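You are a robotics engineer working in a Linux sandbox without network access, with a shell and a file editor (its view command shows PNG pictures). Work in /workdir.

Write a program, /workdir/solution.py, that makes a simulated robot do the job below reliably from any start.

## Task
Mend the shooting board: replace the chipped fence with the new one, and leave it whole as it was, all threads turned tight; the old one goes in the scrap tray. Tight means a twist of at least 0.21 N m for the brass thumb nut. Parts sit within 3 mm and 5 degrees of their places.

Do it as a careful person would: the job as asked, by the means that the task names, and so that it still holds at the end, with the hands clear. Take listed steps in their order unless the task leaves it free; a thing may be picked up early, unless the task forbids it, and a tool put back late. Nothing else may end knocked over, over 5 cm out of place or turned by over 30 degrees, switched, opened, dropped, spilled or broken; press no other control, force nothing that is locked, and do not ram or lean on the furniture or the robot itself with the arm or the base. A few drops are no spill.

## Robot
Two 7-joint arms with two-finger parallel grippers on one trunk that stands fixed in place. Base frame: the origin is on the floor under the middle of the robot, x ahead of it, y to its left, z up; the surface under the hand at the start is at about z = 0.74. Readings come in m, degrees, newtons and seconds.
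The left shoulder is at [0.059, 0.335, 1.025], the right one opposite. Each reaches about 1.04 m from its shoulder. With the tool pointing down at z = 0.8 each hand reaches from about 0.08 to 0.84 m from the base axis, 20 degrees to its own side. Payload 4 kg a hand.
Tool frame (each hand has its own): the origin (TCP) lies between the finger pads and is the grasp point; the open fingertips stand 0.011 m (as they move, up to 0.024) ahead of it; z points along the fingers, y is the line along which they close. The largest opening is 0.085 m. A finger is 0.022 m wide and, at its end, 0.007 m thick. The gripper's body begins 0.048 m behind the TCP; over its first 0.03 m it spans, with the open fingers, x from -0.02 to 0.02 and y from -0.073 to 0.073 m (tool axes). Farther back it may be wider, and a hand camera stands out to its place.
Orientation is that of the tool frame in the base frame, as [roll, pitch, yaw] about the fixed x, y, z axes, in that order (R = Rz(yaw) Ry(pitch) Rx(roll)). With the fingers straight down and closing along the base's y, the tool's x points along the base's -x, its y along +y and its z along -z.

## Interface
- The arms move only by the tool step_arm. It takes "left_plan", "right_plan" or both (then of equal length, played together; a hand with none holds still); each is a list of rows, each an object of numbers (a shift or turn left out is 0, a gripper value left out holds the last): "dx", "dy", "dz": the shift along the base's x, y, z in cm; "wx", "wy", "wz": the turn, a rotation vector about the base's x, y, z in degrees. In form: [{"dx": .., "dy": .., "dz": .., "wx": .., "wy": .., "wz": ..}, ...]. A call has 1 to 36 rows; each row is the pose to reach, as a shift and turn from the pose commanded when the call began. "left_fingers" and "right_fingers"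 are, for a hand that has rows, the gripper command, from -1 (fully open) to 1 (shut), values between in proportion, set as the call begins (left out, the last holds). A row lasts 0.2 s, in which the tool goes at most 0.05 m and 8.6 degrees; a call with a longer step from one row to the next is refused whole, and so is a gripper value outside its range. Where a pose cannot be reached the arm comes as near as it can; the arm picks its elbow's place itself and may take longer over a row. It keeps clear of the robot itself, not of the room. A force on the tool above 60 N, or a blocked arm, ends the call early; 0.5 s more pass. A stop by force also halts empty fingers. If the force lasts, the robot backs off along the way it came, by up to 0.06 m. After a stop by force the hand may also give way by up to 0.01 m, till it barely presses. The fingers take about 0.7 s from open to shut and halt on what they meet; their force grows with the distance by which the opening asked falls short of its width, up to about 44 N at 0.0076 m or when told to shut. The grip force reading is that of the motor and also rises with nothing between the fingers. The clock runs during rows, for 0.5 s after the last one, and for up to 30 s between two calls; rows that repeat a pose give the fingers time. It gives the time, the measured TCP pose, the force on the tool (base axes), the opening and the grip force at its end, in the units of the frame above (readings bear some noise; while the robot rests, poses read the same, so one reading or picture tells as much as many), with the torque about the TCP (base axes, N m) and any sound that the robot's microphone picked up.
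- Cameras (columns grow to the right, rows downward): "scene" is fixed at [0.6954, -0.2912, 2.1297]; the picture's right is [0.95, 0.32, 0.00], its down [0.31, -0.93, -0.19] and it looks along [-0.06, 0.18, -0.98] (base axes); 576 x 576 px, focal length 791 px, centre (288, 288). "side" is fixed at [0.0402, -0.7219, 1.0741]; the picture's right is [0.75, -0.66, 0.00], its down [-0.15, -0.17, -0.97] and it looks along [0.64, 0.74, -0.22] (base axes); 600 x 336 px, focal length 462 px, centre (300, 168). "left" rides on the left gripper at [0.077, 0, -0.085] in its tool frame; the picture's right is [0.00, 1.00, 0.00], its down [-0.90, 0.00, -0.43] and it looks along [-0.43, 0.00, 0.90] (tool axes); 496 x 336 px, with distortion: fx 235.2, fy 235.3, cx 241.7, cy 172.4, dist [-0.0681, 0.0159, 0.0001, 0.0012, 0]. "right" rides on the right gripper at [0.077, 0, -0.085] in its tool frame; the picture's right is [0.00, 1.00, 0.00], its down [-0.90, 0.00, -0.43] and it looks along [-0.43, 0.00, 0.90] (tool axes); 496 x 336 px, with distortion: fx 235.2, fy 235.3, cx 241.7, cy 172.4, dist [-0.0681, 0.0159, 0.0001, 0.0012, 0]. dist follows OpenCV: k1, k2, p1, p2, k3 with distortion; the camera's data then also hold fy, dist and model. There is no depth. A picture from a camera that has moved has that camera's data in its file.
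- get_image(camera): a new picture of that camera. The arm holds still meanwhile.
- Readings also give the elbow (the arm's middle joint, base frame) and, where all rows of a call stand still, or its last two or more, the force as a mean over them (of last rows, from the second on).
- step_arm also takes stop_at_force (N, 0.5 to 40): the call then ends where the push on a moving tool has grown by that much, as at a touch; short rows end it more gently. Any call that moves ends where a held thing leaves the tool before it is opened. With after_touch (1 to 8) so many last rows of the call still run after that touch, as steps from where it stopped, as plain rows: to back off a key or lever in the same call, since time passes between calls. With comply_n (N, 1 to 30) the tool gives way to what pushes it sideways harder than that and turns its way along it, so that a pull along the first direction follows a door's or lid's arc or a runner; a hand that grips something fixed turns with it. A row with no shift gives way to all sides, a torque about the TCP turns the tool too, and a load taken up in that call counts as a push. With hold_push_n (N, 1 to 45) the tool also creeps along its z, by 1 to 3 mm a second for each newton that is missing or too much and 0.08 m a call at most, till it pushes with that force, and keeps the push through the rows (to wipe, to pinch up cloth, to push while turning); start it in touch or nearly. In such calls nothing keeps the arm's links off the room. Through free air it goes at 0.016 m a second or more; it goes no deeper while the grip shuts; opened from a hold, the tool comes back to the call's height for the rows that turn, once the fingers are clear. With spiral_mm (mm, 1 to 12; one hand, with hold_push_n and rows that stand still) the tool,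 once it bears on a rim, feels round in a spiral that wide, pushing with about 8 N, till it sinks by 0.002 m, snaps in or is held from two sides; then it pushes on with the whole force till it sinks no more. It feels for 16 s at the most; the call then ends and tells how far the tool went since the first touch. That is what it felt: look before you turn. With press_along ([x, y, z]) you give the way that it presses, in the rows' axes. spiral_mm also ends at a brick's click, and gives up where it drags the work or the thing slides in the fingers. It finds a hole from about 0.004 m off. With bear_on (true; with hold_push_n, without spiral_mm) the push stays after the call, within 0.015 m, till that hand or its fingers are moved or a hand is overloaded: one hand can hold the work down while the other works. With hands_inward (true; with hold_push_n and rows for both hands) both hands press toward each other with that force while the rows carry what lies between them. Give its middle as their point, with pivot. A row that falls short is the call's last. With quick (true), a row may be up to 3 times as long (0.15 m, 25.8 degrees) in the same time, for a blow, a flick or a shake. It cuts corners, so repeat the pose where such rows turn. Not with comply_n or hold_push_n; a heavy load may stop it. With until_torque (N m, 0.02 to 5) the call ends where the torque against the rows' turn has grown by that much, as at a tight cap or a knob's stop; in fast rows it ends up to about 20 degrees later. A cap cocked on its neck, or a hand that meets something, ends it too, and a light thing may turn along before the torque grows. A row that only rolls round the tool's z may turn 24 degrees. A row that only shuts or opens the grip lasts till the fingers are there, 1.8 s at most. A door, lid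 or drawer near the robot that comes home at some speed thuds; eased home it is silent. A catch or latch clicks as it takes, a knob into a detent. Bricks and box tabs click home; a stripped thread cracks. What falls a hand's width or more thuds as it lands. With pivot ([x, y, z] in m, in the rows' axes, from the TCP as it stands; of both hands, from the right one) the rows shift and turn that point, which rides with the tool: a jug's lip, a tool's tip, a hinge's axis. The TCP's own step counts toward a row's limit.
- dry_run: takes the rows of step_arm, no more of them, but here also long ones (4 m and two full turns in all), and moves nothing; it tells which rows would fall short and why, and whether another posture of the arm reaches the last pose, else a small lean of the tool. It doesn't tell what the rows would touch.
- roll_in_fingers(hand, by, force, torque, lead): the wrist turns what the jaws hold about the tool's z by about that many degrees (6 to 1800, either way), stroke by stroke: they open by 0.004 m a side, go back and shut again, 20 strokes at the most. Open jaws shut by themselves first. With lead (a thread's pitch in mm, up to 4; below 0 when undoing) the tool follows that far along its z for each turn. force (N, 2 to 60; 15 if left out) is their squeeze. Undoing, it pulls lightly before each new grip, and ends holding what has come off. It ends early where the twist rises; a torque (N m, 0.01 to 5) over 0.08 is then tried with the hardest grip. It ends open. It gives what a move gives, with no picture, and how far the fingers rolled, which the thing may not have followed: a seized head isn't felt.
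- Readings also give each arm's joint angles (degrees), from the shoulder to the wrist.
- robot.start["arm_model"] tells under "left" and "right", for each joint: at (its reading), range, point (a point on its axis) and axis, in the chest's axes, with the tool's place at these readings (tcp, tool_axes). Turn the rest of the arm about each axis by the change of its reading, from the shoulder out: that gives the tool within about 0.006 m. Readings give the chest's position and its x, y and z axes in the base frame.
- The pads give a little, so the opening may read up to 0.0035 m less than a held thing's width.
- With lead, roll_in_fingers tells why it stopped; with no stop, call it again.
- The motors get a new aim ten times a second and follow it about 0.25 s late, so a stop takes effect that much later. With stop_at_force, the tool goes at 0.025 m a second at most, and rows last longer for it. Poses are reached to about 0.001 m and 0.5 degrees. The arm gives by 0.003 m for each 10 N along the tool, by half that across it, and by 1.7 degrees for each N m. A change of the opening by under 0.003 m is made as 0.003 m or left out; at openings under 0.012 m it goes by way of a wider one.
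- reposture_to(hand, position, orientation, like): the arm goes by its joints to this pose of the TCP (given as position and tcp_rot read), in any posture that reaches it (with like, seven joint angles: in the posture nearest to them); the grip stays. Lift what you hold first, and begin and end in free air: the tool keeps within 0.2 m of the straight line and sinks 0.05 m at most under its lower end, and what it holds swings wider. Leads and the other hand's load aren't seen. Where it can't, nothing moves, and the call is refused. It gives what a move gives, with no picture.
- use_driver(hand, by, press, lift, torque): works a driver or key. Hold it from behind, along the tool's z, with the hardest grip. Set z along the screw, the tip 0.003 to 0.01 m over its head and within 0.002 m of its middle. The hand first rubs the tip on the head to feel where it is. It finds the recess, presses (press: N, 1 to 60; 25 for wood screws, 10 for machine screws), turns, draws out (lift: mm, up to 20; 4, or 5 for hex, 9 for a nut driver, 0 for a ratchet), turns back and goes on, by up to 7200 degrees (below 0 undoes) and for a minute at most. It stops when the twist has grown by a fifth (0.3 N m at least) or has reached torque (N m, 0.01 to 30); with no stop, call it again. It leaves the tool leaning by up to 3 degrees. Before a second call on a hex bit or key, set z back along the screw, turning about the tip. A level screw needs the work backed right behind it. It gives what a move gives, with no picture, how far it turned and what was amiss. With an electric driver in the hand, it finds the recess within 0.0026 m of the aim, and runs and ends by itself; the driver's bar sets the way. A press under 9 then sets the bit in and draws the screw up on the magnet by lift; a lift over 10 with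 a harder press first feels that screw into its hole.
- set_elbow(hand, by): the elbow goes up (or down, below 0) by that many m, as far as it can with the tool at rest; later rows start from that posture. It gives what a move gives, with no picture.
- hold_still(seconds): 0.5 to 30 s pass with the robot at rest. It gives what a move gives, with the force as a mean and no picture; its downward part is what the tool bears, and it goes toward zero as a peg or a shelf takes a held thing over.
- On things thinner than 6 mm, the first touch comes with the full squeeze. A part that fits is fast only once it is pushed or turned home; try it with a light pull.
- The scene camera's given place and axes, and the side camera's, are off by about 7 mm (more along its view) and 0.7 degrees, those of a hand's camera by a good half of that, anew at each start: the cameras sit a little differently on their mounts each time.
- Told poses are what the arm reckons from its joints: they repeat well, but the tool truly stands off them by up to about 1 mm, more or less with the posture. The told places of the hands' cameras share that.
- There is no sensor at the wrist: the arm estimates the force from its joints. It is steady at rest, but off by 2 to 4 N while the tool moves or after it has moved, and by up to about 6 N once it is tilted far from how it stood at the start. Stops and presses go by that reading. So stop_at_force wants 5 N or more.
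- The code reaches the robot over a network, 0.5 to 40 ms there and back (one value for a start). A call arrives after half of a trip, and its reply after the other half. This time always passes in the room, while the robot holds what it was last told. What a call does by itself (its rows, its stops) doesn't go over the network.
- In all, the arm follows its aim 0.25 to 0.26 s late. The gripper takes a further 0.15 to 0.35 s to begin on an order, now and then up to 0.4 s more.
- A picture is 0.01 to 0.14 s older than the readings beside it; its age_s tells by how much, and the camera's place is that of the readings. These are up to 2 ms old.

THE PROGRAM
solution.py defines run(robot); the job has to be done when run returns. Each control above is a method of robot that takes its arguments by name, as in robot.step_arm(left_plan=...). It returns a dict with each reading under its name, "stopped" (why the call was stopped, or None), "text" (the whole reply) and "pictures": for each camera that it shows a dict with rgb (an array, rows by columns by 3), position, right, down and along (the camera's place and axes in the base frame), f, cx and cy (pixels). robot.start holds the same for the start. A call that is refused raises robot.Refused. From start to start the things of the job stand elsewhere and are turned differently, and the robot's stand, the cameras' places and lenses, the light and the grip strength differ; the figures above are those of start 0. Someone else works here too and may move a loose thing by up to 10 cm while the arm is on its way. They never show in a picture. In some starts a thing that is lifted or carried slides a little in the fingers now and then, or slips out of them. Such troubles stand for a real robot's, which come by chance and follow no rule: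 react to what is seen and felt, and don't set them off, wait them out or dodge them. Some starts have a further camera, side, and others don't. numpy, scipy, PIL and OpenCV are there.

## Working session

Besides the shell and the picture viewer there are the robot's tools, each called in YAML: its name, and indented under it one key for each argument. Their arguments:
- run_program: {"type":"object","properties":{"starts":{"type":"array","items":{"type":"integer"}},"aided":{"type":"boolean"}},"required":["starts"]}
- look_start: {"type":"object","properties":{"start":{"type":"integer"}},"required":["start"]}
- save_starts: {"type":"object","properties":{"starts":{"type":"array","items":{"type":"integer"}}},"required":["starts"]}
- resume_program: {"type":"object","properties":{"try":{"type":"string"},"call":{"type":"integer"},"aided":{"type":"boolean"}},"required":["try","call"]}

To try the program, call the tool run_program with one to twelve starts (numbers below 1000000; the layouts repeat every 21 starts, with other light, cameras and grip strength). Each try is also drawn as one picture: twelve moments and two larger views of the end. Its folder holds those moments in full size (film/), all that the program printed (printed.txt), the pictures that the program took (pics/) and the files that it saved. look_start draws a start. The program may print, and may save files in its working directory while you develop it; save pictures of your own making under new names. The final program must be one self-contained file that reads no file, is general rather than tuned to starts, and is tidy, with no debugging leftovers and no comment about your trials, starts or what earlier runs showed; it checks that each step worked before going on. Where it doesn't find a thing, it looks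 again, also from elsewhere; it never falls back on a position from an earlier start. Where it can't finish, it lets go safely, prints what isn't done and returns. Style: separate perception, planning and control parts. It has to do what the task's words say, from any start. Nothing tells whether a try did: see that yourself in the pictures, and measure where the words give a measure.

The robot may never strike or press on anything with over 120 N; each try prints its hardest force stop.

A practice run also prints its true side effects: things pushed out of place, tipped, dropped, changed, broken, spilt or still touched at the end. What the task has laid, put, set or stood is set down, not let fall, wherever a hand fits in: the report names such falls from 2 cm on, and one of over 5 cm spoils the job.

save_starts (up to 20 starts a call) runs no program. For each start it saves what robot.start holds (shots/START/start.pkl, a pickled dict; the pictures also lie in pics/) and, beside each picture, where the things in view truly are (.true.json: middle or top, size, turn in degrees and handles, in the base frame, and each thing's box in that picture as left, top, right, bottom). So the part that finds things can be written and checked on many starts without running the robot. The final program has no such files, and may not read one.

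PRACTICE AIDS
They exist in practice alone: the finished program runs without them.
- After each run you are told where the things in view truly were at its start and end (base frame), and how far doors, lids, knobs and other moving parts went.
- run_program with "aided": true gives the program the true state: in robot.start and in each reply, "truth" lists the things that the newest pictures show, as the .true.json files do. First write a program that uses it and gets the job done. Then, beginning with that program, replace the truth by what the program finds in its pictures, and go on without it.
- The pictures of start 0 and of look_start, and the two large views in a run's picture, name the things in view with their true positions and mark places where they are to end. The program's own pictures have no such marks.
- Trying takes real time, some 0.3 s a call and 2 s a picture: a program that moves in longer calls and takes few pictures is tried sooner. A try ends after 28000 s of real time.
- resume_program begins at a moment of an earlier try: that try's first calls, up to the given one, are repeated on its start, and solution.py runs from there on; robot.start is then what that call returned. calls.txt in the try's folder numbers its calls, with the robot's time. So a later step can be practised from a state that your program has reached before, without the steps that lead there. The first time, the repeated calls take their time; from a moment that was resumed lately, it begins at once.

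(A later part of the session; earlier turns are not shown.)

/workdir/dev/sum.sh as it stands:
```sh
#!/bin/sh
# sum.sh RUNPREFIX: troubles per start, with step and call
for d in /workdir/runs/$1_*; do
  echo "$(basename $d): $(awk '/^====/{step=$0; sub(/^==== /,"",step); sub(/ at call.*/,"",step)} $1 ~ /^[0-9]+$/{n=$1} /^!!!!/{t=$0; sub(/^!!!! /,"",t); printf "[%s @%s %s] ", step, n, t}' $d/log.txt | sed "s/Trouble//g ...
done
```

run_program:
  starts: [34,51,38,53,54,55,56,57,58,59,60,61]
  aided: true

```text
start 34: the program ran to its end; ended at 1013 s after 554 calls; force stops 0; side effects: none; picture: runs/026_start34/film.png
truly, at the start (base frame, m): new fence middle [0.597, -0.207, 0.752], turned 91.0 degrees; clamping bar middle [0.67, -0.035, 0.803], turned -90.0 degrees; brass thumb nut middle [0.62, -0.035, 0.818], turned -90.0 degrees; brass thumb nut middle [0.72, -0.035, 0.818], turned -90.0 degrees; chipped fence middle [0.67, -0.035, 0.784], turned -90.0 degrees; scrap tray top [0.645, 0.297, 0.746], turned -90.0 degrees; shooting board middle [0.64, 0.035, 0.781], turned -90.0 degrees; scrap tray middle [0.645, 0.297, 0.756], turned -90.0 degrees
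truly, at the end (base frame, m): new fence middle [0.67, -0.035, 0.784], turned 90.0 degrees; clamping bar middle [0.671, -0.035, 0.803], turned -90.0 degrees; brass thumb nut middle [0.62, -0.035, 0.818], turned 10.0 degrees; brass thumb nut middle [0.72, -0.035, 0.818], turned 107.0 degrees; chipped fence middle [0.644, 0.297, 0.758], turned 90.0 degrees; scrap tray top [0.645, 0.297, 0.746], turned -90.0 degrees; scrap tray middle [0.645, 0.297, 0.756], turned -90.0 degrees
Trouble: INJECTED thumb nut.
Trouble: INJECTED clamping bar.
Trouble: INJECTED chipped fence.
Trouble: INJECTED chipped fence.
Trouble: INJECTED chipped fence.
Trouble: INJECTED thumb nut.
The board is mended.
sim 1012.9 calls 554 real 1476

start 51: the program ran to its end; ended at 1092 s after 621 calls; force stops 0; side effects: none; picture: runs/026_start51/film.png
truly, at the start (base frame, m): new fence middle [0.553, -0.356, 0.752], turned 20.0 degrees; clamping bar middle [0.72, -0.135, 0.803], turned -90.0 degrees; brass thumb nut middle [0.67, -0.135, 0.818], turned -90.0 degrees; brass thumb nut middle [0.77, -0.135, 0.818], turned -90.0 degrees; chipped fence middle [0.72, -0.135, 0.784], turned -90.0 degrees; scrap tray top [0.695, 0.197, 0.746], turned -90.0 degrees; scrap tray middle [0.695, 0.197, 0.756], turned -90.0 degrees; shooting board middle [0.69, -0.065, 0.781], turned -90.0 degrees
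truly, at the end (base frame, m): new fence middle [0.72, -0.135, 0.784], turned 90.0 degrees; clamping bar middle [0.72, -0.135, 0.803], turned -91.0 degrees; brass thumb nut middle [0.67, -0.135, 0.818], turned -95.0 degrees; brass thumb nut middle [0.77, -0.135, 0.818], turned -96.0 degrees; chipped fence middle [0.695, 0.196, 0.758], turned -90.0 degrees; scrap tray top [0.695, 0.197, 0.746], turned -90.0 degrees; scrap tray middle [0.695, 0.197, 0.756], turned -90.0 degrees
Trouble: INJECTED thumb nut.
Trouble: INJECTED chipped fence.
Trouble: INJECTED chipped fence.
Trouble: INJECTED chipped fence.
Trouble: INJECTED thumb nut.
Trouble: INJECTED thumb nut.
Trouble: INJECTED thumb nut.
The board is mended.
sim 1091.9 calls 621 real 1515

start 38: the program ran to its end; ended at 920 s after 557 calls; force stops 0; side effects: shoot nut0 is still touched; picture: runs/026_start38/film.png
truly, at the start (base frame, m): new fence middle [0.671, -0.325, 0.752], turned 111.0 degrees; clamping bar middle [0.67, -0.135, 0.803], turned -90.0 degrees; brass thumb nut middle [0.62, -0.135, 0.818], turned -90.0 degrees; brass thumb nut middle [0.72, -0.135, 0.818], turned -90.0 degrees; chipped fence middle [0.67, -0.135, 0.784], turned -90.0 degrees; scrap tray top [0.645, 0.197, 0.746], turned -90.0 degrees; scrap tray middle [0.645, 0.197, 0.756], turned -90.0 degrees; shooting board middle [0.64, -0.065, 0.781], turned -90.0 degrees
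truly, at the end (base frame, m): new fence middle [0.669, -0.136, 0.784], turned 90.0 degrees; clamping bar middle [0.667, -0.136, 0.803], turned 90.0 degrees; brass thumb nut middle [0.626, -0.047, 0.832], turned -48.0 degrees; brass thumb nut middle [0.718, -0.136, 0.818], turned -51.0 degrees; chipped fence middle [0.645, 0.196, 0.758], turned -90.0 degrees; scrap tray top [0.645, 0.197, 0.746], turned -90.0 degrees; shooting board middle [0.639, -0.066, 0.781], turned -90.0 degrees; scrap tray middle [0.645, 0.197, 0.756], turned -90.0 degrees; shooting board leaflet middle [0.89, -0.02, 0.873], turned -90.0 degrees
Trouble: INJECTED thumb nut.
Trouble: INJECTED thumb nut.
Trouble: INJECTED thumb nut.
Trouble: INJECTED thumb nut.
Trouble: INJECTED clamping bar.
Trouble: INJECTED chipped fence.
Trouble: INJECTED clamping bar.
Trouble: INJECTED clamping bar.
Trouble: the thumb nut did not come to rest where it should.
Trouble: there is no room for the thumb nut.
Trouble: there is no room for the thumb nut.
Trouble: there is no room for the thumb nut.
Trouble: there is no room for the thumb nut.
Trouble: there is no room for the thumb nut.
Trouble: there is no room for the thumb nut.
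Trouble: there is no room for the thumb nut.
Trouble: there is no room for the thumb nut.
Trouble: there is no room for the thumb nut.
Trouble: there is no room for the thumb nut.
Trouble: there is no room for the thumb nut.
Trouble: there is no room for the thumb nut.
Trouble: there is no room for the thumb nut.
Trouble: there is no room for the thumb nut.
Trouble: there is no room for the thumb nut.
Trouble: there is no room for the thumb nut.
Trouble: there is no room for the thumb nut.
Trouble: there is no room for the thumb nut.
Trouble: there is no room for the thumb nut.
Trouble: there is no room for the thumb nut.
Trouble: there is no room for the thumb nut.
Trouble: there is no room for the thumb nut.
Trouble: there is no room for the thumb nut.
Trouble: there is no room for the thumb nut.
Trouble: there is no room for the thumb nut.
Trouble: there is no room for the thumb nut.
Trouble: there is no room for the thumb nut.
Trouble: there is no room for the thumb nut.
Trouble: there is no room for the thumb nut.
Not done: screw on and tighten the near nut; check the mended board.
sim 920.3 calls 557 real 1470

start 53: the program ran to its end; ended at 1057 s after 596 calls; force stops 0; side effects: none; picture: runs/026_start53/film.png
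truly, at the start (base frame, m): new fence middle [0.727, -0.436, 0.752], turned -170.0 degrees; clamping bar middle [0.67, -0.185, 0.803], turned -90.0 degrees; brass thumb nut middle [0.62, -0.185, 0.818], turned -90.0 degrees; brass thumb nut middle [0.72, -0.185, 0.818], turned -90.0 degrees; chipped fence middle [0.67, -0.185, 0.784], turned -90.0 degrees; scrap tray top [0.645, 0.147, 0.746], turned -90.0 degrees; shooting board middle [0.64, -0.115, 0.781], turned -90.0 degrees; scrap tray middle [0.645, 0.147, 0.756], turned -90.0 degrees
truly, at the end (base frame, m): new fence middle [0.669, -0.185, 0.784], turned -90.0 degrees; clamping bar middle [0.669, -0.185, 0.803], turned -90.0 degrees; brass thumb nut middle [0.619, -0.185, 0.818], turned 8.0 degrees; brass thumb nut middle [0.719, -0.186, 0.818], turned 75.0 degrees; chipped fence middle [0.645, 0.146, 0.758], turned -90.0 degrees; scrap tray top [0.645, 0.147, 0.746], turned -90.0 degrees; scrap tray middle [0.645, 0.147, 0.756], turned -90.0 degrees; shooting board middle [0.639, -0.115, 0.781], turned -90.0 degrees
Trouble: INJECTED thumb nut.
Trouble: INJECTED chipped fence.
Trouble: INJECTED chipped fence.
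Trouble: INJECTED new fence.
Trouble: INJECTED new fence.
Trouble: INJECTED new fence.
Trouble: the thumb nut left the fingers.
Trouble: INJECTED thumb nut.
Trouble: INJECTED thumb nut.
Trouble: INJECTED thumb nut.
Trouble: the thumb nut left the fingers.
The board is mended.
sim 1056.6 calls 596 real 1568

start 54: the program ran to its end; ended at 1140 s after 651 calls; force stops 0; side effects: none; picture: runs/026_start54/film.png
truly, at the start (base frame, m): new fence middle [0.781, -0.425, 0.752], turned -158.0 degrees; clamping bar middle [0.72, -0.185, 0.803], turned -90.0 degrees; brass thumb nut middle [0.67, -0.185, 0.818], turned -90.0 degrees; brass thumb nut middle [0.77, -0.185, 0.818], turned -90.0 degrees; chipped fence middle [0.72, -0.185, 0.784], turned -90.0 degrees; scrap tray top [0.695, 0.147, 0.746], turned -90.0 degrees; scrap tray middle [0.695, 0.147, 0.756], turned -90.0 degrees; shooting board middle [0.69, -0.115, 0.781], turned -90.0 degrees
truly, at the end (base frame, m): new fence middle [0.719, -0.186, 0.784], turned -90.0 degrees; clamping bar middle [0.719, -0.186, 0.803], turned -91.0 degrees; brass thumb nut middle [0.669, -0.186, 0.818], turned 7.0 degrees; brass thumb nut middle [0.769, -0.186, 0.818], turned -12.0 degrees; chipped fence middle [0.695, 0.147, 0.758], turned -90.0 degrees; scrap tray top [0.695, 0.147, 0.746], turned -90.0 degrees
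Trouble: the thumb nut left the fingers.
Trouble: INJECTED chipped fence.
Trouble: the chipped fence is held by its corners.
Trouble: INJECTED chipped fence.
Trouble: INJECTED chipped fence.
Trouble: INJECTED new fence.
Trouble: the thumb nut left the fingers.
Trouble: the thumb nut left the fingers.
Trouble: the thumb nut left the fingers.
Trouble: INJECTED thumb nut.
Trouble: INJECTED thumb nut.
The board is mended.
sim 1140.2 calls 651 real 1607

start 55: the program ran to its end; ended at 704 s after 383 calls; force stops 0; side effects: none; picture: runs/026_start55/film.png
truly, at the start (base frame, m): new fence middle [0.597, -0.207, 0.752], turned 91.0 degrees; clamping bar middle [0.67, -0.035, 0.803], turned -90.0 degrees; brass thumb nut middle [0.62, -0.035, 0.818], turned -90.0 degrees; brass thumb nut middle [0.72, -0.035, 0.818], turned -90.0 degrees; chipped fence middle [0.67, -0.035, 0.784], turned -90.0 degrees; scrap tray top [0.645, 0.297, 0.746], turned -90.0 degrees; shooting board middle [0.64, 0.035, 0.781], turned -90.0 degrees; scrap tray middle [0.645, 0.297, 0.756], turned -90.0 degrees
truly, at the end (base frame, m): new fence middle [0.67, -0.035, 0.784], turned 90.0 degrees; clamping bar middle [0.658, -0.064, 0.785], turned 84.0 degrees; brass thumb nut middle [0.63, 0.036, 0.78], turned 39.0 degrees; brass thumb nut middle [0.648, -0.098, 0.786], turned -5.0 degrees; chipped fence middle [0.646, 0.297, 0.758], turned -90.0 degrees; scrap tray top [0.645, 0.297, 0.746], turned -90.0 degrees; scrap tray middle [0.645, 0.297, 0.756], turned -90.0 degrees
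Trouble: INJECTED thumb nut.
Trouble: INJECTED thumb nut.
Trouble: INJECTED thumb nut.
Trouble: INJECTED clamping bar.
Trouble: INJECTED chipped fence.
Trouble: INJECTED new fence.
Trouble: INJECTED clamping bar.
Trouble: there is no getting at the clamping bar.
Trouble: there is no getting at the clamping bar.
Trouble: there is no getting at the clamping bar.
Trouble: there is no getting at the clamping bar.
Trouble: there is no getting at the clamping bar.
Trouble: there is no getting at the clamping bar.
Trouble: there is no getting at the clamping bar.
Trouble: there is no getting at the clamping bar.
Trouble: there is no getting at the clamping bar.
Not done: fit the clamping bar; screw on and tighten the far nut; screw on and tighten the near nut; check the mended board.
sim 704.3 calls 383 real 1103

start 56: the program ran to its end; ended at 1079 s after 587 calls; force stops 0; side effects: none; picture: runs/026_start56/film.png
truly, at the start (base frame, m): new fence middle [0.567, -0.385, 0.752], turned -170.0 degrees; clamping bar middle [0.72, -0.135, 0.803], turned -90.0 degrees; brass thumb nut middle [0.67, -0.135, 0.818], turned -90.0 degrees; brass thumb nut middle [0.77, -0.135, 0.818], turned -90.0 degrees; chipped fence middle [0.72, -0.135, 0.784], turned -90.0 degrees; scrap tray top [0.695, 0.197, 0.746], turned -90.0 degrees; scrap tray middle [0.695, 0.197, 0.756], turned -90.0 degrees; shooting board middle [0.69, -0.065, 0.781], turned -90.0 degrees
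truly, at the end (base frame, m): new fence middle [0.717, -0.137, 0.784], turned -90.0 degrees; clamping bar middle [0.717, -0.137, 0.803], turned -91.0 degrees; brass thumb nut middle [0.667, -0.136, 0.818], turned -47.0 degrees; brass thumb nut middle [0.767, -0.138, 0.818], turned 131.0 degrees; chipped fence middle [0.695, 0.197, 0.758], turned -90.0 degrees; scrap tray top [0.695, 0.197, 0.746], turned -90.0 degrees; scrap tray middle [0.695, 0.197, 0.756], turned -90.0 degrees
Trouble: INJECTED thumb nut.
Trouble: the thumb nut left the fingers.
Trouble: INJECTED thumb nut.
Trouble: INJECTED thumb nut.
Trouble: INJECTED thumb nut.
The board is mended.
sim 1078.5 calls 587 real 1557

start 57: the program ran to its end; ended at 1051 s after 607 calls; force stops 0; side effects: none; picture: runs/026_start57/film.png
truly, at the start (base frame, m): new fence middle [0.575, -0.281, 0.752], turned -33.0 degrees; clamping bar middle [0.62, -0.035, 0.803], turned -90.0 degrees; brass thumb nut middle [0.57, -0.035, 0.818], turned -90.0 degrees; brass thumb nut middle [0.67, -0.035, 0.818], turned -90.0 degrees; chipped fence middle [0.62, -0.035, 0.784], turned -90.0 degrees; scrap tray top [0.595, 0.297, 0.746], turned -90.0 degrees; scrap tray middle [0.595, 0.297, 0.756], turned -90.0 degrees; shooting board middle [0.59, 0.035, 0.781], turned -90.0 degrees
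truly, at the end (base frame, m): new fence middle [0.62, -0.036, 0.784], turned 90.0 degrees; clamping bar middle [0.62, -0.035, 0.803], turned -90.0 degrees; brass thumb nut middle [0.569, -0.035, 0.818], turned -37.0 degrees; brass thumb nut middle [0.669, -0.036, 0.818], turned -33.0 degrees; chipped fence middle [0.595, 0.297, 0.758], turned -90.0 degrees; scrap tray top [0.595, 0.297, 0.746], turned -90.0 degrees; scrap tray middle [0.595, 0.297, 0.756], turned -90.0 degrees
Trouble: INJECTED thumb nut.
Trouble: INJECTED thumb nut.
Trouble: INJECTED chipped fence.
Trouble: INJECTED chipped fence.
Trouble: INJECTED chipped fence.
Trouble: INJECTED new fence.
Trouble: INJECTED new fence.
Trouble: INJECTED clamping bar.
Trouble: INJECTED clamping bar.
The board is mended.
sim 1050.8 calls 607 real 1496

start 58: the program ran to its end; ended at 1181 s after 656 calls; force stops 0; side effects: none; picture: runs/026_start58/film.png
truly, at the start (base frame, m): new fence middle [0.723, -0.474, 0.752], turned 140.0 degrees; clamping bar middle [0.72, -0.185, 0.803], turned -90.0 degrees; brass thumb nut middle [0.67, -0.185, 0.818], turned -90.0 degrees; brass thumb nut middle [0.77, -0.185, 0.818], turned -90.0 degrees; chipped fence middle [0.72, -0.185, 0.784], turned -90.0 degrees; scrap tray top [0.695, 0.147, 0.746], turned -90.0 degrees; shooting board middle [0.69, -0.115, 0.781], turned -90.0 degrees; scrap tray middle [0.695, 0.147, 0.756], turned -90.0 degrees
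truly, at the end (base frame, m): new fence middle [0.718, -0.186, 0.784], turned 89.0 degrees; clamping bar middle [0.719, -0.187, 0.803], turned 89.0 degrees; brass thumb nut middle [0.668, -0.186, 0.818], turned 43.0 degrees; brass thumb nut middle [0.768, -0.187, 0.818], turned 103.0 degrees; chipped fence middle [0.696, 0.147, 0.758], turned -98.0 degrees; scrap tray top [0.695, 0.147, 0.746], turned -90.0 degrees
Trouble: INJECTED clamping bar.
Trouble: INJECTED chipped fence.
Trouble: INJECTED chipped fence.
Trouble: INJECTED chipped fence.
Trouble: INJECTED clamping bar.
Trouble: INJECTED thumb nut.
Trouble: INJECTED thumb nut.
Trouble: INJECTED thumb nut.
Trouble: INJECTED thumb nut.
Trouble: INJECTED thumb nut.
The board is mended.
sim 1181.3 calls 656 real 1608

start 59: the program ran to its end; ended at 929 s after 478 calls; force stops 0; side effects: none; picture: runs/026_start59/film.png
truly, at the start (base frame, m): new fence middle [0.671, -0.325, 0.752], turned 111.0 degrees; clamping bar middle [0.67, -0.135, 0.803], turned -90.0 degrees; brass thumb nut middle [0.62, -0.135, 0.818], turned -90.0 degrees; brass thumb nut middle [0.72, -0.135, 0.818], turned -90.0 degrees; chipped fence middle [0.67, -0.135, 0.784], turned -90.0 degrees; scrap tray top [0.645, 0.197, 0.746], turned -90.0 degrees; scrap tray middle [0.645, 0.197, 0.756], turned -90.0 degrees; shooting board middle [0.64, -0.065, 0.781], turned -90.0 degrees; shooting board leaflet middle [0.89, -0.02, 0.873], turned -90.0 degrees
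truly, at the end (base frame, m): new fence middle [0.667, -0.136, 0.784], turned 89.0 degrees; clamping bar middle [0.669, -0.136, 0.803], turned -91.0 degrees; brass thumb nut middle [0.618, -0.136, 0.818], turned -23.0 degrees; brass thumb nut middle [0.718, -0.137, 0.818], turned 10.0 degrees; chipped fence middle [0.644, 0.197, 0.758], turned -90.0 degrees; scrap tray top [0.645, 0.197, 0.746], turned -90.0 degrees; scrap tray middle [0.645, 0.197, 0.756], turned -90.0 degrees
Trouble: INJECTED thumb nut.
Trouble: INJECTED clamping bar.
Trouble: there is no getting at the clamping bar.
Trouble: there is no getting at the clamping bar.
Trouble: INJECTED clamping bar.
The board is mended.
sim 929.5 calls 478 real 1443

start 60: the program ran to its end; ended at 890 s after 497 calls; force stops 0; side effects: shoot nut1 on the floor; picture: runs/026_start60/film.png
truly, at the start (base frame, m): new fence middle [0.575, -0.316, 0.752], turned 35.0 degrees; clamping bar middle [0.62, -0.085, 0.803], turned -90.0 degrees; brass thumb nut middle [0.57, -0.085, 0.818], turned -90.0 degrees; brass thumb nut middle [0.67, -0.085, 0.818], turned -90.0 degrees; chipped fence middle [0.62, -0.085, 0.784], turned -90.0 degrees; scrap tray top [0.595, 0.247, 0.746], turned -90.0 degrees; scrap tray middle [0.595, 0.247, 0.756], turned -90.0 degrees; shooting board middle [0.59, -0.015, 0.781], turned -90.0 degrees; shooting board leaflet middle [0.861, 0.082, 0.873], turned -88.0 degrees
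truly, at the end (base frame, m): new fence middle [0.62, -0.085, 0.784], turned 90.0 degrees; clamping bar middle [0.62, -0.084, 0.803], turned -90.0 degrees; brass thumb nut middle [0.58, -0.013, 0.78], turned 42.0 degrees; brass thumb nut middle [0.968, -1.13, 0.015], turned 146.0 degrees; chipped fence middle [0.595, 0.247, 0.758], turned -90.0 degrees; scrap tray top [0.595, 0.247, 0.746], turned -90.0 degrees; scrap tray middle [0.595, 0.247, 0.756], turned -90.0 degrees
Trouble: INJECTED clamping bar.
Trouble: INJECTED chipped fence.
Trouble: the chipped fence is held by its corners.
Trouble: INJECTED chipped fence.
Trouble: INJECTED thumb nut.
Trouble: the thumb nut is nowhere to be seen.
Trouble: the thumb nut is nowhere to be seen.
Trouble: the thumb nut is nowhere to be seen.
Trouble: the thumb nut is nowhere to be seen.
Trouble: the thumb nut is nowhere to be seen.
Trouble: the thumb nut is nowhere to be seen.
Trouble: the thumb nut is nowhere to be seen.
Trouble: the thumb nut is nowhere to be seen.
Trouble: the thumb nut is nowhere to be seen.
Not done: screw on and tighten the far nut; screw on and tighten the near nut; check the mended board.
sim 890.3 calls 497 real 1378

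start 61: the program ran to its end; ended at 1161 s after 657 calls; force stops 0; side effects: none; picture: runs/026_start61/film.png
truly, at the start (base frame, m): new fence middle [0.469, -0.213, 0.752], turned 76.0 degrees; clamping bar middle [0.62, -0.035, 0.803], turned -90.0 degrees; brass thumb nut middle [0.57, -0.035, 0.818], turned -90.0 degrees; brass thumb nut middle [0.67, -0.035, 0.818], turned -90.0 degrees; chipped fence middle [0.62, -0.035, 0.784], turned -90.0 degrees; scrap tray top [0.595, 0.297, 0.746], turned -90.0 degrees; scrap tray middle [0.595, 0.297, 0.756], turned -90.0 degrees; shooting board middle [0.59, 0.035, 0.781], turned -90.0 degrees
truly, at the end (base frame, m): new fence middle [0.62, -0.035, 0.784], turned 90.0 degrees; clamping bar middle [0.62, -0.035, 0.803], turned -90.0 degrees; brass thumb nut middle [0.57, -0.035, 0.818], turned -157.0 degrees; brass thumb nut middle [0.67, -0.035, 0.818], turned -63.0 degrees; chipped fence middle [0.595, 0.297, 0.758], turned -90.0 degrees; scrap tray top [0.595, 0.297, 0.746], turned -90.0 degrees; scrap tray middle [0.595, 0.297, 0.756], turned -90.0 degrees
Trouble: INJECTED thumb nut.
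Trouble: INJECTED clamping bar.
Trouble: INJECTED chipped fence.
Trouble: INJECTED chipped fence.
Trouble: INJECTED chipped fence.
Trouble: the fingers met something on their way down.
Trouble: INJECTED new fence.
Trouble: INJECTED clamping bar.
Trouble: INJECTED thumb nut.
Trouble: INJECTED thumb nut.
Trouble: INJECTED thumb nut.
The board is mended.
sim 1161.0 calls 657 real 1568
```

```bash
cd /workdir; dev/sum.sh 026 | grep "start38\|start55\|start59\|start60" | cut -c1-900; n=$(grep -n "did not come to rest" runs/026_start38/log.txt | head -1 | cut -d: -f1); sed -n "$((n-42)),$((n+14))p" runs/026_start38/log.txt | sed 's/ q\[[^]]*\]//' | cut -c1-250
```

```text
026_start38: [take off near nut @65 ('INJECTED thumb nut')] [take off near nut @78 ('INJECTED thumb nut')] [take off near nut @92 ('INJECTED thumb nut')] [take off far nut @145 ('INJECTED thumb nut')] [take off clamping bar @176 ('INJECTED clamping bar')] [take off chipped fence @190 ('INJECTED chipped fence')] [fit clamping bar @294 ('INJECTED clamping bar')] [fit clamping bar @307 ('INJECTED clamping bar')] [tighten near nut @470 ('thumb nut did not come to rest where it should')] 
026_start55: [take off near nut @63 ('INJECTED thumb nut')] [take off far nut @140 ('INJECTED thumb nut')] [take off far nut @179 ('INJECTED thumb nut')] [take off clamping bar @193 ('INJECTED clamping bar')] [lay chipped fence in scrap tray @237 ('INJECTED chipped fence')] [fit new fence @274 ('INJECTED new fence')] [fit clamping bar @350 ('INJECTED clamping bar')] [fit clamping bar @355 ('there is no getting at clamping bar')] [fit clamping bar @360 ('there is no getting at clamping bar')] [fit clamping bar @363 ('there is no getting at clamping bar')] [fit clamping bar @366 ('there is no getting at clamping bar')] [fit clamping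 bar @369 ('there is no getting at clamping bar')] [fit clamping bar @372 ('there is no getting at clamping bar')] [fit clamping bar @375 ('there is no getting at clamping bar')] [fit clamping bar @378 ('there is no getting at clamping bar')] [fit clamping bar @
026_start59: [take off near nut @65 ('INJECTED thumb nut')] [take off clamping bar @135 ('INJECTED clamping bar')] [take off clamping bar @141 ('there is no getting at clamping bar')] [take off clamping bar @143 ('there is no getting at clamping bar')] [fit clamping bar @288 ('INJECTED clamping bar')] 
026_start60: [take off clamping bar @138 ('INJECTED clamping bar')] [take off chipped fence @179 ('INJECTED chipped fence')] [take off chipped fence @191 ('chipped fence is held by its corners')] [lay chipped fence in scrap tray @226 ('INJECTED chipped fence')] [tighten far nut @354 ('INJECTED thumb nut')] [tighten far nut @369 ('thumb nut is nowhere to be seen')] [tighten far nut @384 ('thumb nut is nowhere to be seen')] [tighten far nut @399 ('thumb nut is nowhere to be seen')] [tighten far nut @414 ('thumb nut is nowhere to be seen')] [tighten far nut @433 ('thumb nut is nowhere to be seen')] [tighten far nut @448 ('thumb nut is nowhere to be seen')] [tighten far nut @463 ('thumb nut is nowhere to be seen')] [tighten far nut @478 ('thumb nut is nowhere to be seen')] [tighten far nut @493 ('thumb nut is nowhere to be seen')] 
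       fit see_lying thumb nut s0.92 c1.00/0.00 m[633.5,-68.6,780.9] y18.7 t180 d[0.3,-0.5,0.1,0.0,-0.0,0.0]
 438 800s r _inject<travel<reach_down n11 p[634.2,-63.3,826.2] h85 e[0.2,-0.1,-0.6,0.1,-0.2,0.1] F[-1.3,1.3,0.4] Tz-0.02 o47.5/0  
 439 802s r _inject<move<reach_down n7 p[633.9,-63.0,801.0] h85 e[-0.1,0.2,-0.0,0.1,-0.2,0.1] F[1.4,0.6,1.5] Tz-0.14 o47.5/0  
 440 804s r _inject<set_fingers<grip n1 p[634.1,-63.1,800.9] h85 e[0.1,0.1,-0.1,-0.4,0.0,0.2] F[1.3,0.8,1.7] Tz-0.19 o28.9/41  
 441 804s r _inject<lift<take n1 p[634.1,-63.1,800.9] h85 e[0.0,0.0,-0.1,-0.4,0.0,0.2] F[1.3,0.9,1.7] Tz-0.19 o28.9/41  
 442 806s r _inject<move<lift n5 p[634.1,-63.1,819.9] h85 e[0.0,0.0,-0.1,-0.3,0.0,0.2] F[1.1,0.9,-1.1] Tz-0.12 o28.9/41  
 443 PIC right new[669,-136,784]/90/0 bar[667,-136,803]/90/180 nut[634,-70,800]/-21/180 nut[718,-136,818]/-51/0 chi[645,196,758]/-90/0 board[639,-66,781]/-90/0 tray[645,197,756]/-90/0
       fit see_load thumb nut s0.94 c1.00/0.00 m[631.4,-68.3,800.0] y-95.6 t180 d[-2.1,0.3,0.1,-0.0,0.0,-0.0]
 444 813s r _inject<travel<carry_over n28 p[613.5,-42.5,811.3] h-34 e[0.1,-0.0,-0.4,-0.3,0.1,0.2] F[-0.6,1.4,-1.3] Tz-0.01 o28.9/40  
 445 PIC right new[669,-136,784]/90/0 bar[667,-136,803]/90/180 nut[631,-54,805]/-124/90 nut[718,-136,818]/-51/0 chi[645,196,758]/-90/0 board[639,-66,781]/-90/0 tray[645,197,756]/-90/0
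       fit see_load thumb nut s0.42 c0.81/0.00 m[631.5,-50.4,805.6] y-113.4 t90 d[0.3,1.5,-0.3,0.0,0.0,-0.0]
 446 814s r _inject<travel<carry_over n2 p[615.4,-42.1,814.1] h-34 e[-0.3,-0.3,0.3,-0.3,0.1,0.3] F[-0.4,2.2,-2.3] Tz-0.1 o28.9/41  
 447 PIC right new[669,-136,784]/90/0 bar[667,-136,803]/90/180 nut[633,-54,808]/-124/90 nut[718,-136,818]/-51/0 chi[645,196,758]/-90/0 board[639,-66,781]/-90/0 tray[645,197,756]/-90/0
       fit see_load thumb nut s0.93 c1.00/0.00 m[630.4,-51.9,807.0] y-105.9 t90 d[-0.4,0.3,0.4,0.0,0.0,-0.0]
 448 816s r _inject<move<touch_down n11 p[616.2,-41.8,792.6] h-34 e[0.2,0.2,-0.0,0.1,-0.1,-0.1] F[-0.7,1.9,2.5] Tz-0.07 o28.9/41  stopped in row 10 (right hand): the force on the tool changed by as much as was asked; the commanded pose now 
 449 817s r _inject<ease_down<touch_down n1 p[616.2,-41.8,792.5] h-34 e[0.2,0.2,1.4,0.1,-0.1,-0.2] F[-0.9,1.4,4.4] Tz-0.09 o28.9/41  
 450 818s r _inject<ease_down<touch_down n1 p[616.2,-41.7,792.5] h-34 e[0.2,0.3,2.9,-0.0,-0.3,-0.2] F[-2.0,0.9,7.7] Tz-0.1 o28.9/40  
 451 819s r _inject<move<set_down n2 p[616.2,-41.7,792.5] h-34 e[0.2,0.3,0.5,0.0,-0.2,-0.1] F[-0.8,1.5,4.9] Tz-0.09 o28.9/41  
 452 820s r _inject<set_fingers<release n1 p[615.7,-41.8,791.4] h-34 e[-0.3,0.2,-0.6,0.1,-0.0,-0.2] F[0.9,2.2,1.1] Tz-0.32 o40.5/0  
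 453 822s r _inject<move<back_off n5 p[573.3,-13.0,811.1] h-34 e[-0.1,-0.1,-0.1,0.1,-0.1,-0.2] F[-0.3,-0.1,-1.3] Tz-0.06 o40.5/0  
 454 PIC right new[669,-136,784]/90/0 bar[667,-136,803]/90/180 nut[634,-53,786]/-124/90 nut[718,-136,818]/-51/0 chi[645,196,758]/-90/0 board[639,-66,781]/-90/0 tray[645,197,756]/-90/0
       fit see_lying thumb nut s0.91 c0.96/0.00 m[631.2,-51.5,785.8] y-129.8 t90 d[0.2,0.5,-1.5,-0.0,0.0,-0.0]
 455 827s r _inject<travel<find n22 p[632.3,-51.9,858.0] h26 e[-0.1,0.4,-0.3,-0.0,0.1,-0.3] F[0.4,-0.5,1.8] Tz-0.04 o55.1/0  
 456 PIC right new[669,-136,784]/90/0 bar[667,-136,803]/90/180 nut[634,-53,786]/-124/90 nut[718,-136,818]/-51/0 chi[645,196,758]/-90/0 board[639,-66,781]/-90/0 tray[645,197,756]/-90/0
       fit see_lying thumb nut s0.86 c0.91/0.00 m[631.2,-52.0,787.2] y-169.9 t90 d[1.3,-1.4,-0.1,-0.0,0.0,0.0]
 457 830s r _inject<travel<reach_down n12 p[638.7,-56.7,842.4] h-34 e[0.4,0.1,0.3,-0.2,0.1,0.1] F[1.4,1.6,1.2] Tz0.13 o48.3/0  
 458 833s r _inject<move<reach_down n9 p[638.6,-56.8,804.8] h-34 e[0.3,-0.0,0.4,-0.2,0.1,0.1] F[1.8,0.2,2.2] Tz0.08 o48.3/0  
 459 834s r _inject<set_fingers<grip n1 p[638.7,-56.7,804.9] h-34 e[0.4,0.1,0.5,-0.2,0.1,0.1] F[1.4,0.0,4.2] Tz0.08 o28.9/41  
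 460 835s r _inject<lift<take n1 p[638.7,-56.7,804.9] h-34 e[0.0,0.0,0.0,-0.2,0.1,0.1] F[1.9,0.3,2.8] Tz0.08 o28.9/41  
 461 836s r _inject<move<lift n5 p[638.7,-56.6,823.9] h-34 e[0.0,0.1,0.1,-0.2,0.1,0.1] F[2.4,0.3,-0.8] Tz-0.03 o28.9/41  
 462 PIC right new[669,-136,784]/90/0 bar[667,-136,803]/90/180 nut[633,-54,806]/-124/90 nut[718,-136,818]/-51/0 chi[645,196,758]/-90/0 board[639,-66,781]/-90/0 tray[645,197,756]/-90/0
       fit see_load thumb nut s1.00 c0.50/0.00 m[632.1,-52.2,806.1] y145.7 t90 d[0.7,-0.5,-0.2,0.1,0.1,-0.0]
 463 840s r _inject<travel<carry_over n13 p[609.6,-37.0,807.2] h-33 e[0.1,0.3,-0.5,0.0,0.1,0.1] F[-1.3,0.8,-0.4] Tz-0.08 o28.9/41  
 464 PIC right new[669,-136,784]/90/0 bar[667,-136,803]/90/180 nut[625,-47,801]/-109/0 nut[718,-136,818]/-51/0 chi[645,196,758]/-90/0 board[639,-66,781]/-90/0 tray[645,197,756]/-90/0
       fit see_load thumb nut s1.00 c1.00/0.00 m[623.0,-45.7,799.8] y-33.3 t0 d[-1.4,1.2,0.6,-0.0,-0.1,0.0]
 465 848s r _inject<travel<carry_over n13 p[610.1,-55.2,839.4] h28 e[-0.1,-0.4,-0.2,-0.2,-0.0,0.1] F[1.5,0.8,-0.6] Tz0.04 o28.9/41  
 466 PIC right new[669,-136,784]/90/0 bar[667,-136,803]/90/180 nut[627,-47,833]/-48/0 nut[718,-136,818]/-51/0 chi[645,196,758]/-90/0 board[639,-66,781]/-90/0 tray[645,197,756]/-90/0
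       fit see_load thumb nut s0.97 c1.00/0.00 m[624.0,-46.1,832.0] y28.1 t0 d[-0.2,1.5,-0.0,-0.0,0.1,-0.0]
 467 851s r _inject<move<touch_down n21 p[609.8,-54.8,806.3] h28 e[-0.5,0.9,-0.0,-0.3,0.0,-0.1] F[1.1,0.7,3.9] Tz0.1 o28.9/41  stopped in row 14 (right hand): the force on the tool changed by as much as was asked; the commanded pose now 
 468 852s r _inject<ease_down<touch_down n1 p[609.9,-54.9,806.1] h28 e[-0.4,0.8,1.3,-0.5,0.0,-0.2] F[1.0,0.5,4.5] Tz0.11 o28.9/41  
 469 853s r _inject<ease_down<touch_down n1 p[610.2,-55.0,805.6] h28 e[-0.1,0.7,2.3,-0.8,-0.0,-0.2] F[0.7,0.3,8.0] Tz0.14 o28.9/40  
 470 854s r _inject<move<set_down n4 p[609.9,-55.7,822.6] h28 e[-0.4,0.0,-0.7,-0.0,-0.1,-0.1] F[1.8,-0.8,-3.0] Tz0.37 o28.9/42  
!!!! Trouble('the thumb nut did not come to rest where it should')
 471 855s r _inject<lift<recover n1 p[609.9,-55.8,822.3] h28 e[0.0,-0.1,-1.0,-0.1,0.0,-0.1] F[1.8,-0.8,-3.1] Tz0.37 o28.9/41  
 472 856s r _inject<move<lift n5 p[609.8,-55.8,839.0] h28 e[-0.1,-0.1,-0.6,-0.1,0.0,-0.1] F[0.5,-1.8,-2.0] Tz0.26 o28.9/41  
 473 PIC right new[669,-136,784]/90/0 bar[667,-136,803]/90/180 nut[626,-47,832]/-48/0 nut[718,-136,818]/-51/0 chi[645,196,758]/-90/0 board[639,-66,781]/-90/0 tray[645,197,756]/-90/0
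       fit see_load thumb nut s0.96 c1.00/0.00 m[623.7,-46.5,831.6] y27.9 t0 d[-0.0,0.3,-0.0,-0.0,0.0,0.0]
 474 858s r _inject<lift<recover n1 p[609.8,-55.9,838.8] h28 e[0.0,-0.1,-0.8,-0.1,0.0,-0.1] F[0.5,-1.8,-2.1] Tz0.26 o28.9/41  
 475 858s r _inject<move<lift n2 p[609.8,-55.9,838.9] h28 e[0.0,-0.1,-0.7,-0.1,0.0,-0.1] F[0.4,-1.8,-2.2] Tz0.25 o28.9/41  
 476 PIC right new[669,-136,784]/90/0 bar[667,-136,803]/90/180 nut[626,-47,832]/-48/0 nut[718,-136,818]/-51/0 chi[645,196,758]/-90/0 board[639,-66,781]/-90/0 tray[645,197,756]/-90/0
       fit see_load thumb nut s0.91 c1.00/0.00 m[623.8,-46.5,831.3] y27.9 t0 d[0.1,0.2,-0.2,-0.0,0.1,0.0]
 477 860s r _inject<lift<recover n1 p[609.8,-55.9,838.9] h28 e[0.0,0.0,-0.7,-0.1,0.0,-0.1] F[0.3,-1.8,-2.2] Tz0.25 o28.9/41  
 478 861s r _inject<move<lift n2 p[609.8,-55.9,838.9] h28 e[0.0,0.0,-0.7,-0.1,0.0,-0.1] F[0.4,-1.8,-2.1] Tz0.25 o28.9/40  
 479 PIC right new[669,-136,784]/90/0 bar[667,-136,803]/90/180 nut[626,-47,832]/-48/0 nut[718,-136,818]/-51/0 chi[645,196,758]/-90/0 board[639,-66,781]/-90/0 tray[645,197,756]/-90/0
       fit see_load thumb nut s0.85 c1.00/0.00 m[623.7,-46.5,831.4] y27.9 t0 d[-0.1,-0.1,0.1,0.0,0.0,-0.0]
 480 862s r _inject<lift<recover n1 p[609.8,-55.9,838.9] h28 e[0.0,0.0,-0.7,-0.1,0.0,-0.1] F[0.4,-1.8,-2.1] Tz0.25 o28.9/40  
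 481 863s r _inject<move<lift n2 p[609.8,-55.9,838.8] h28 e[0.0,0.0,-0.8,-0.1,0.0,-0.1] F[0.3,-1.7,-2.1] Tz0.24 o28.9/40  
```

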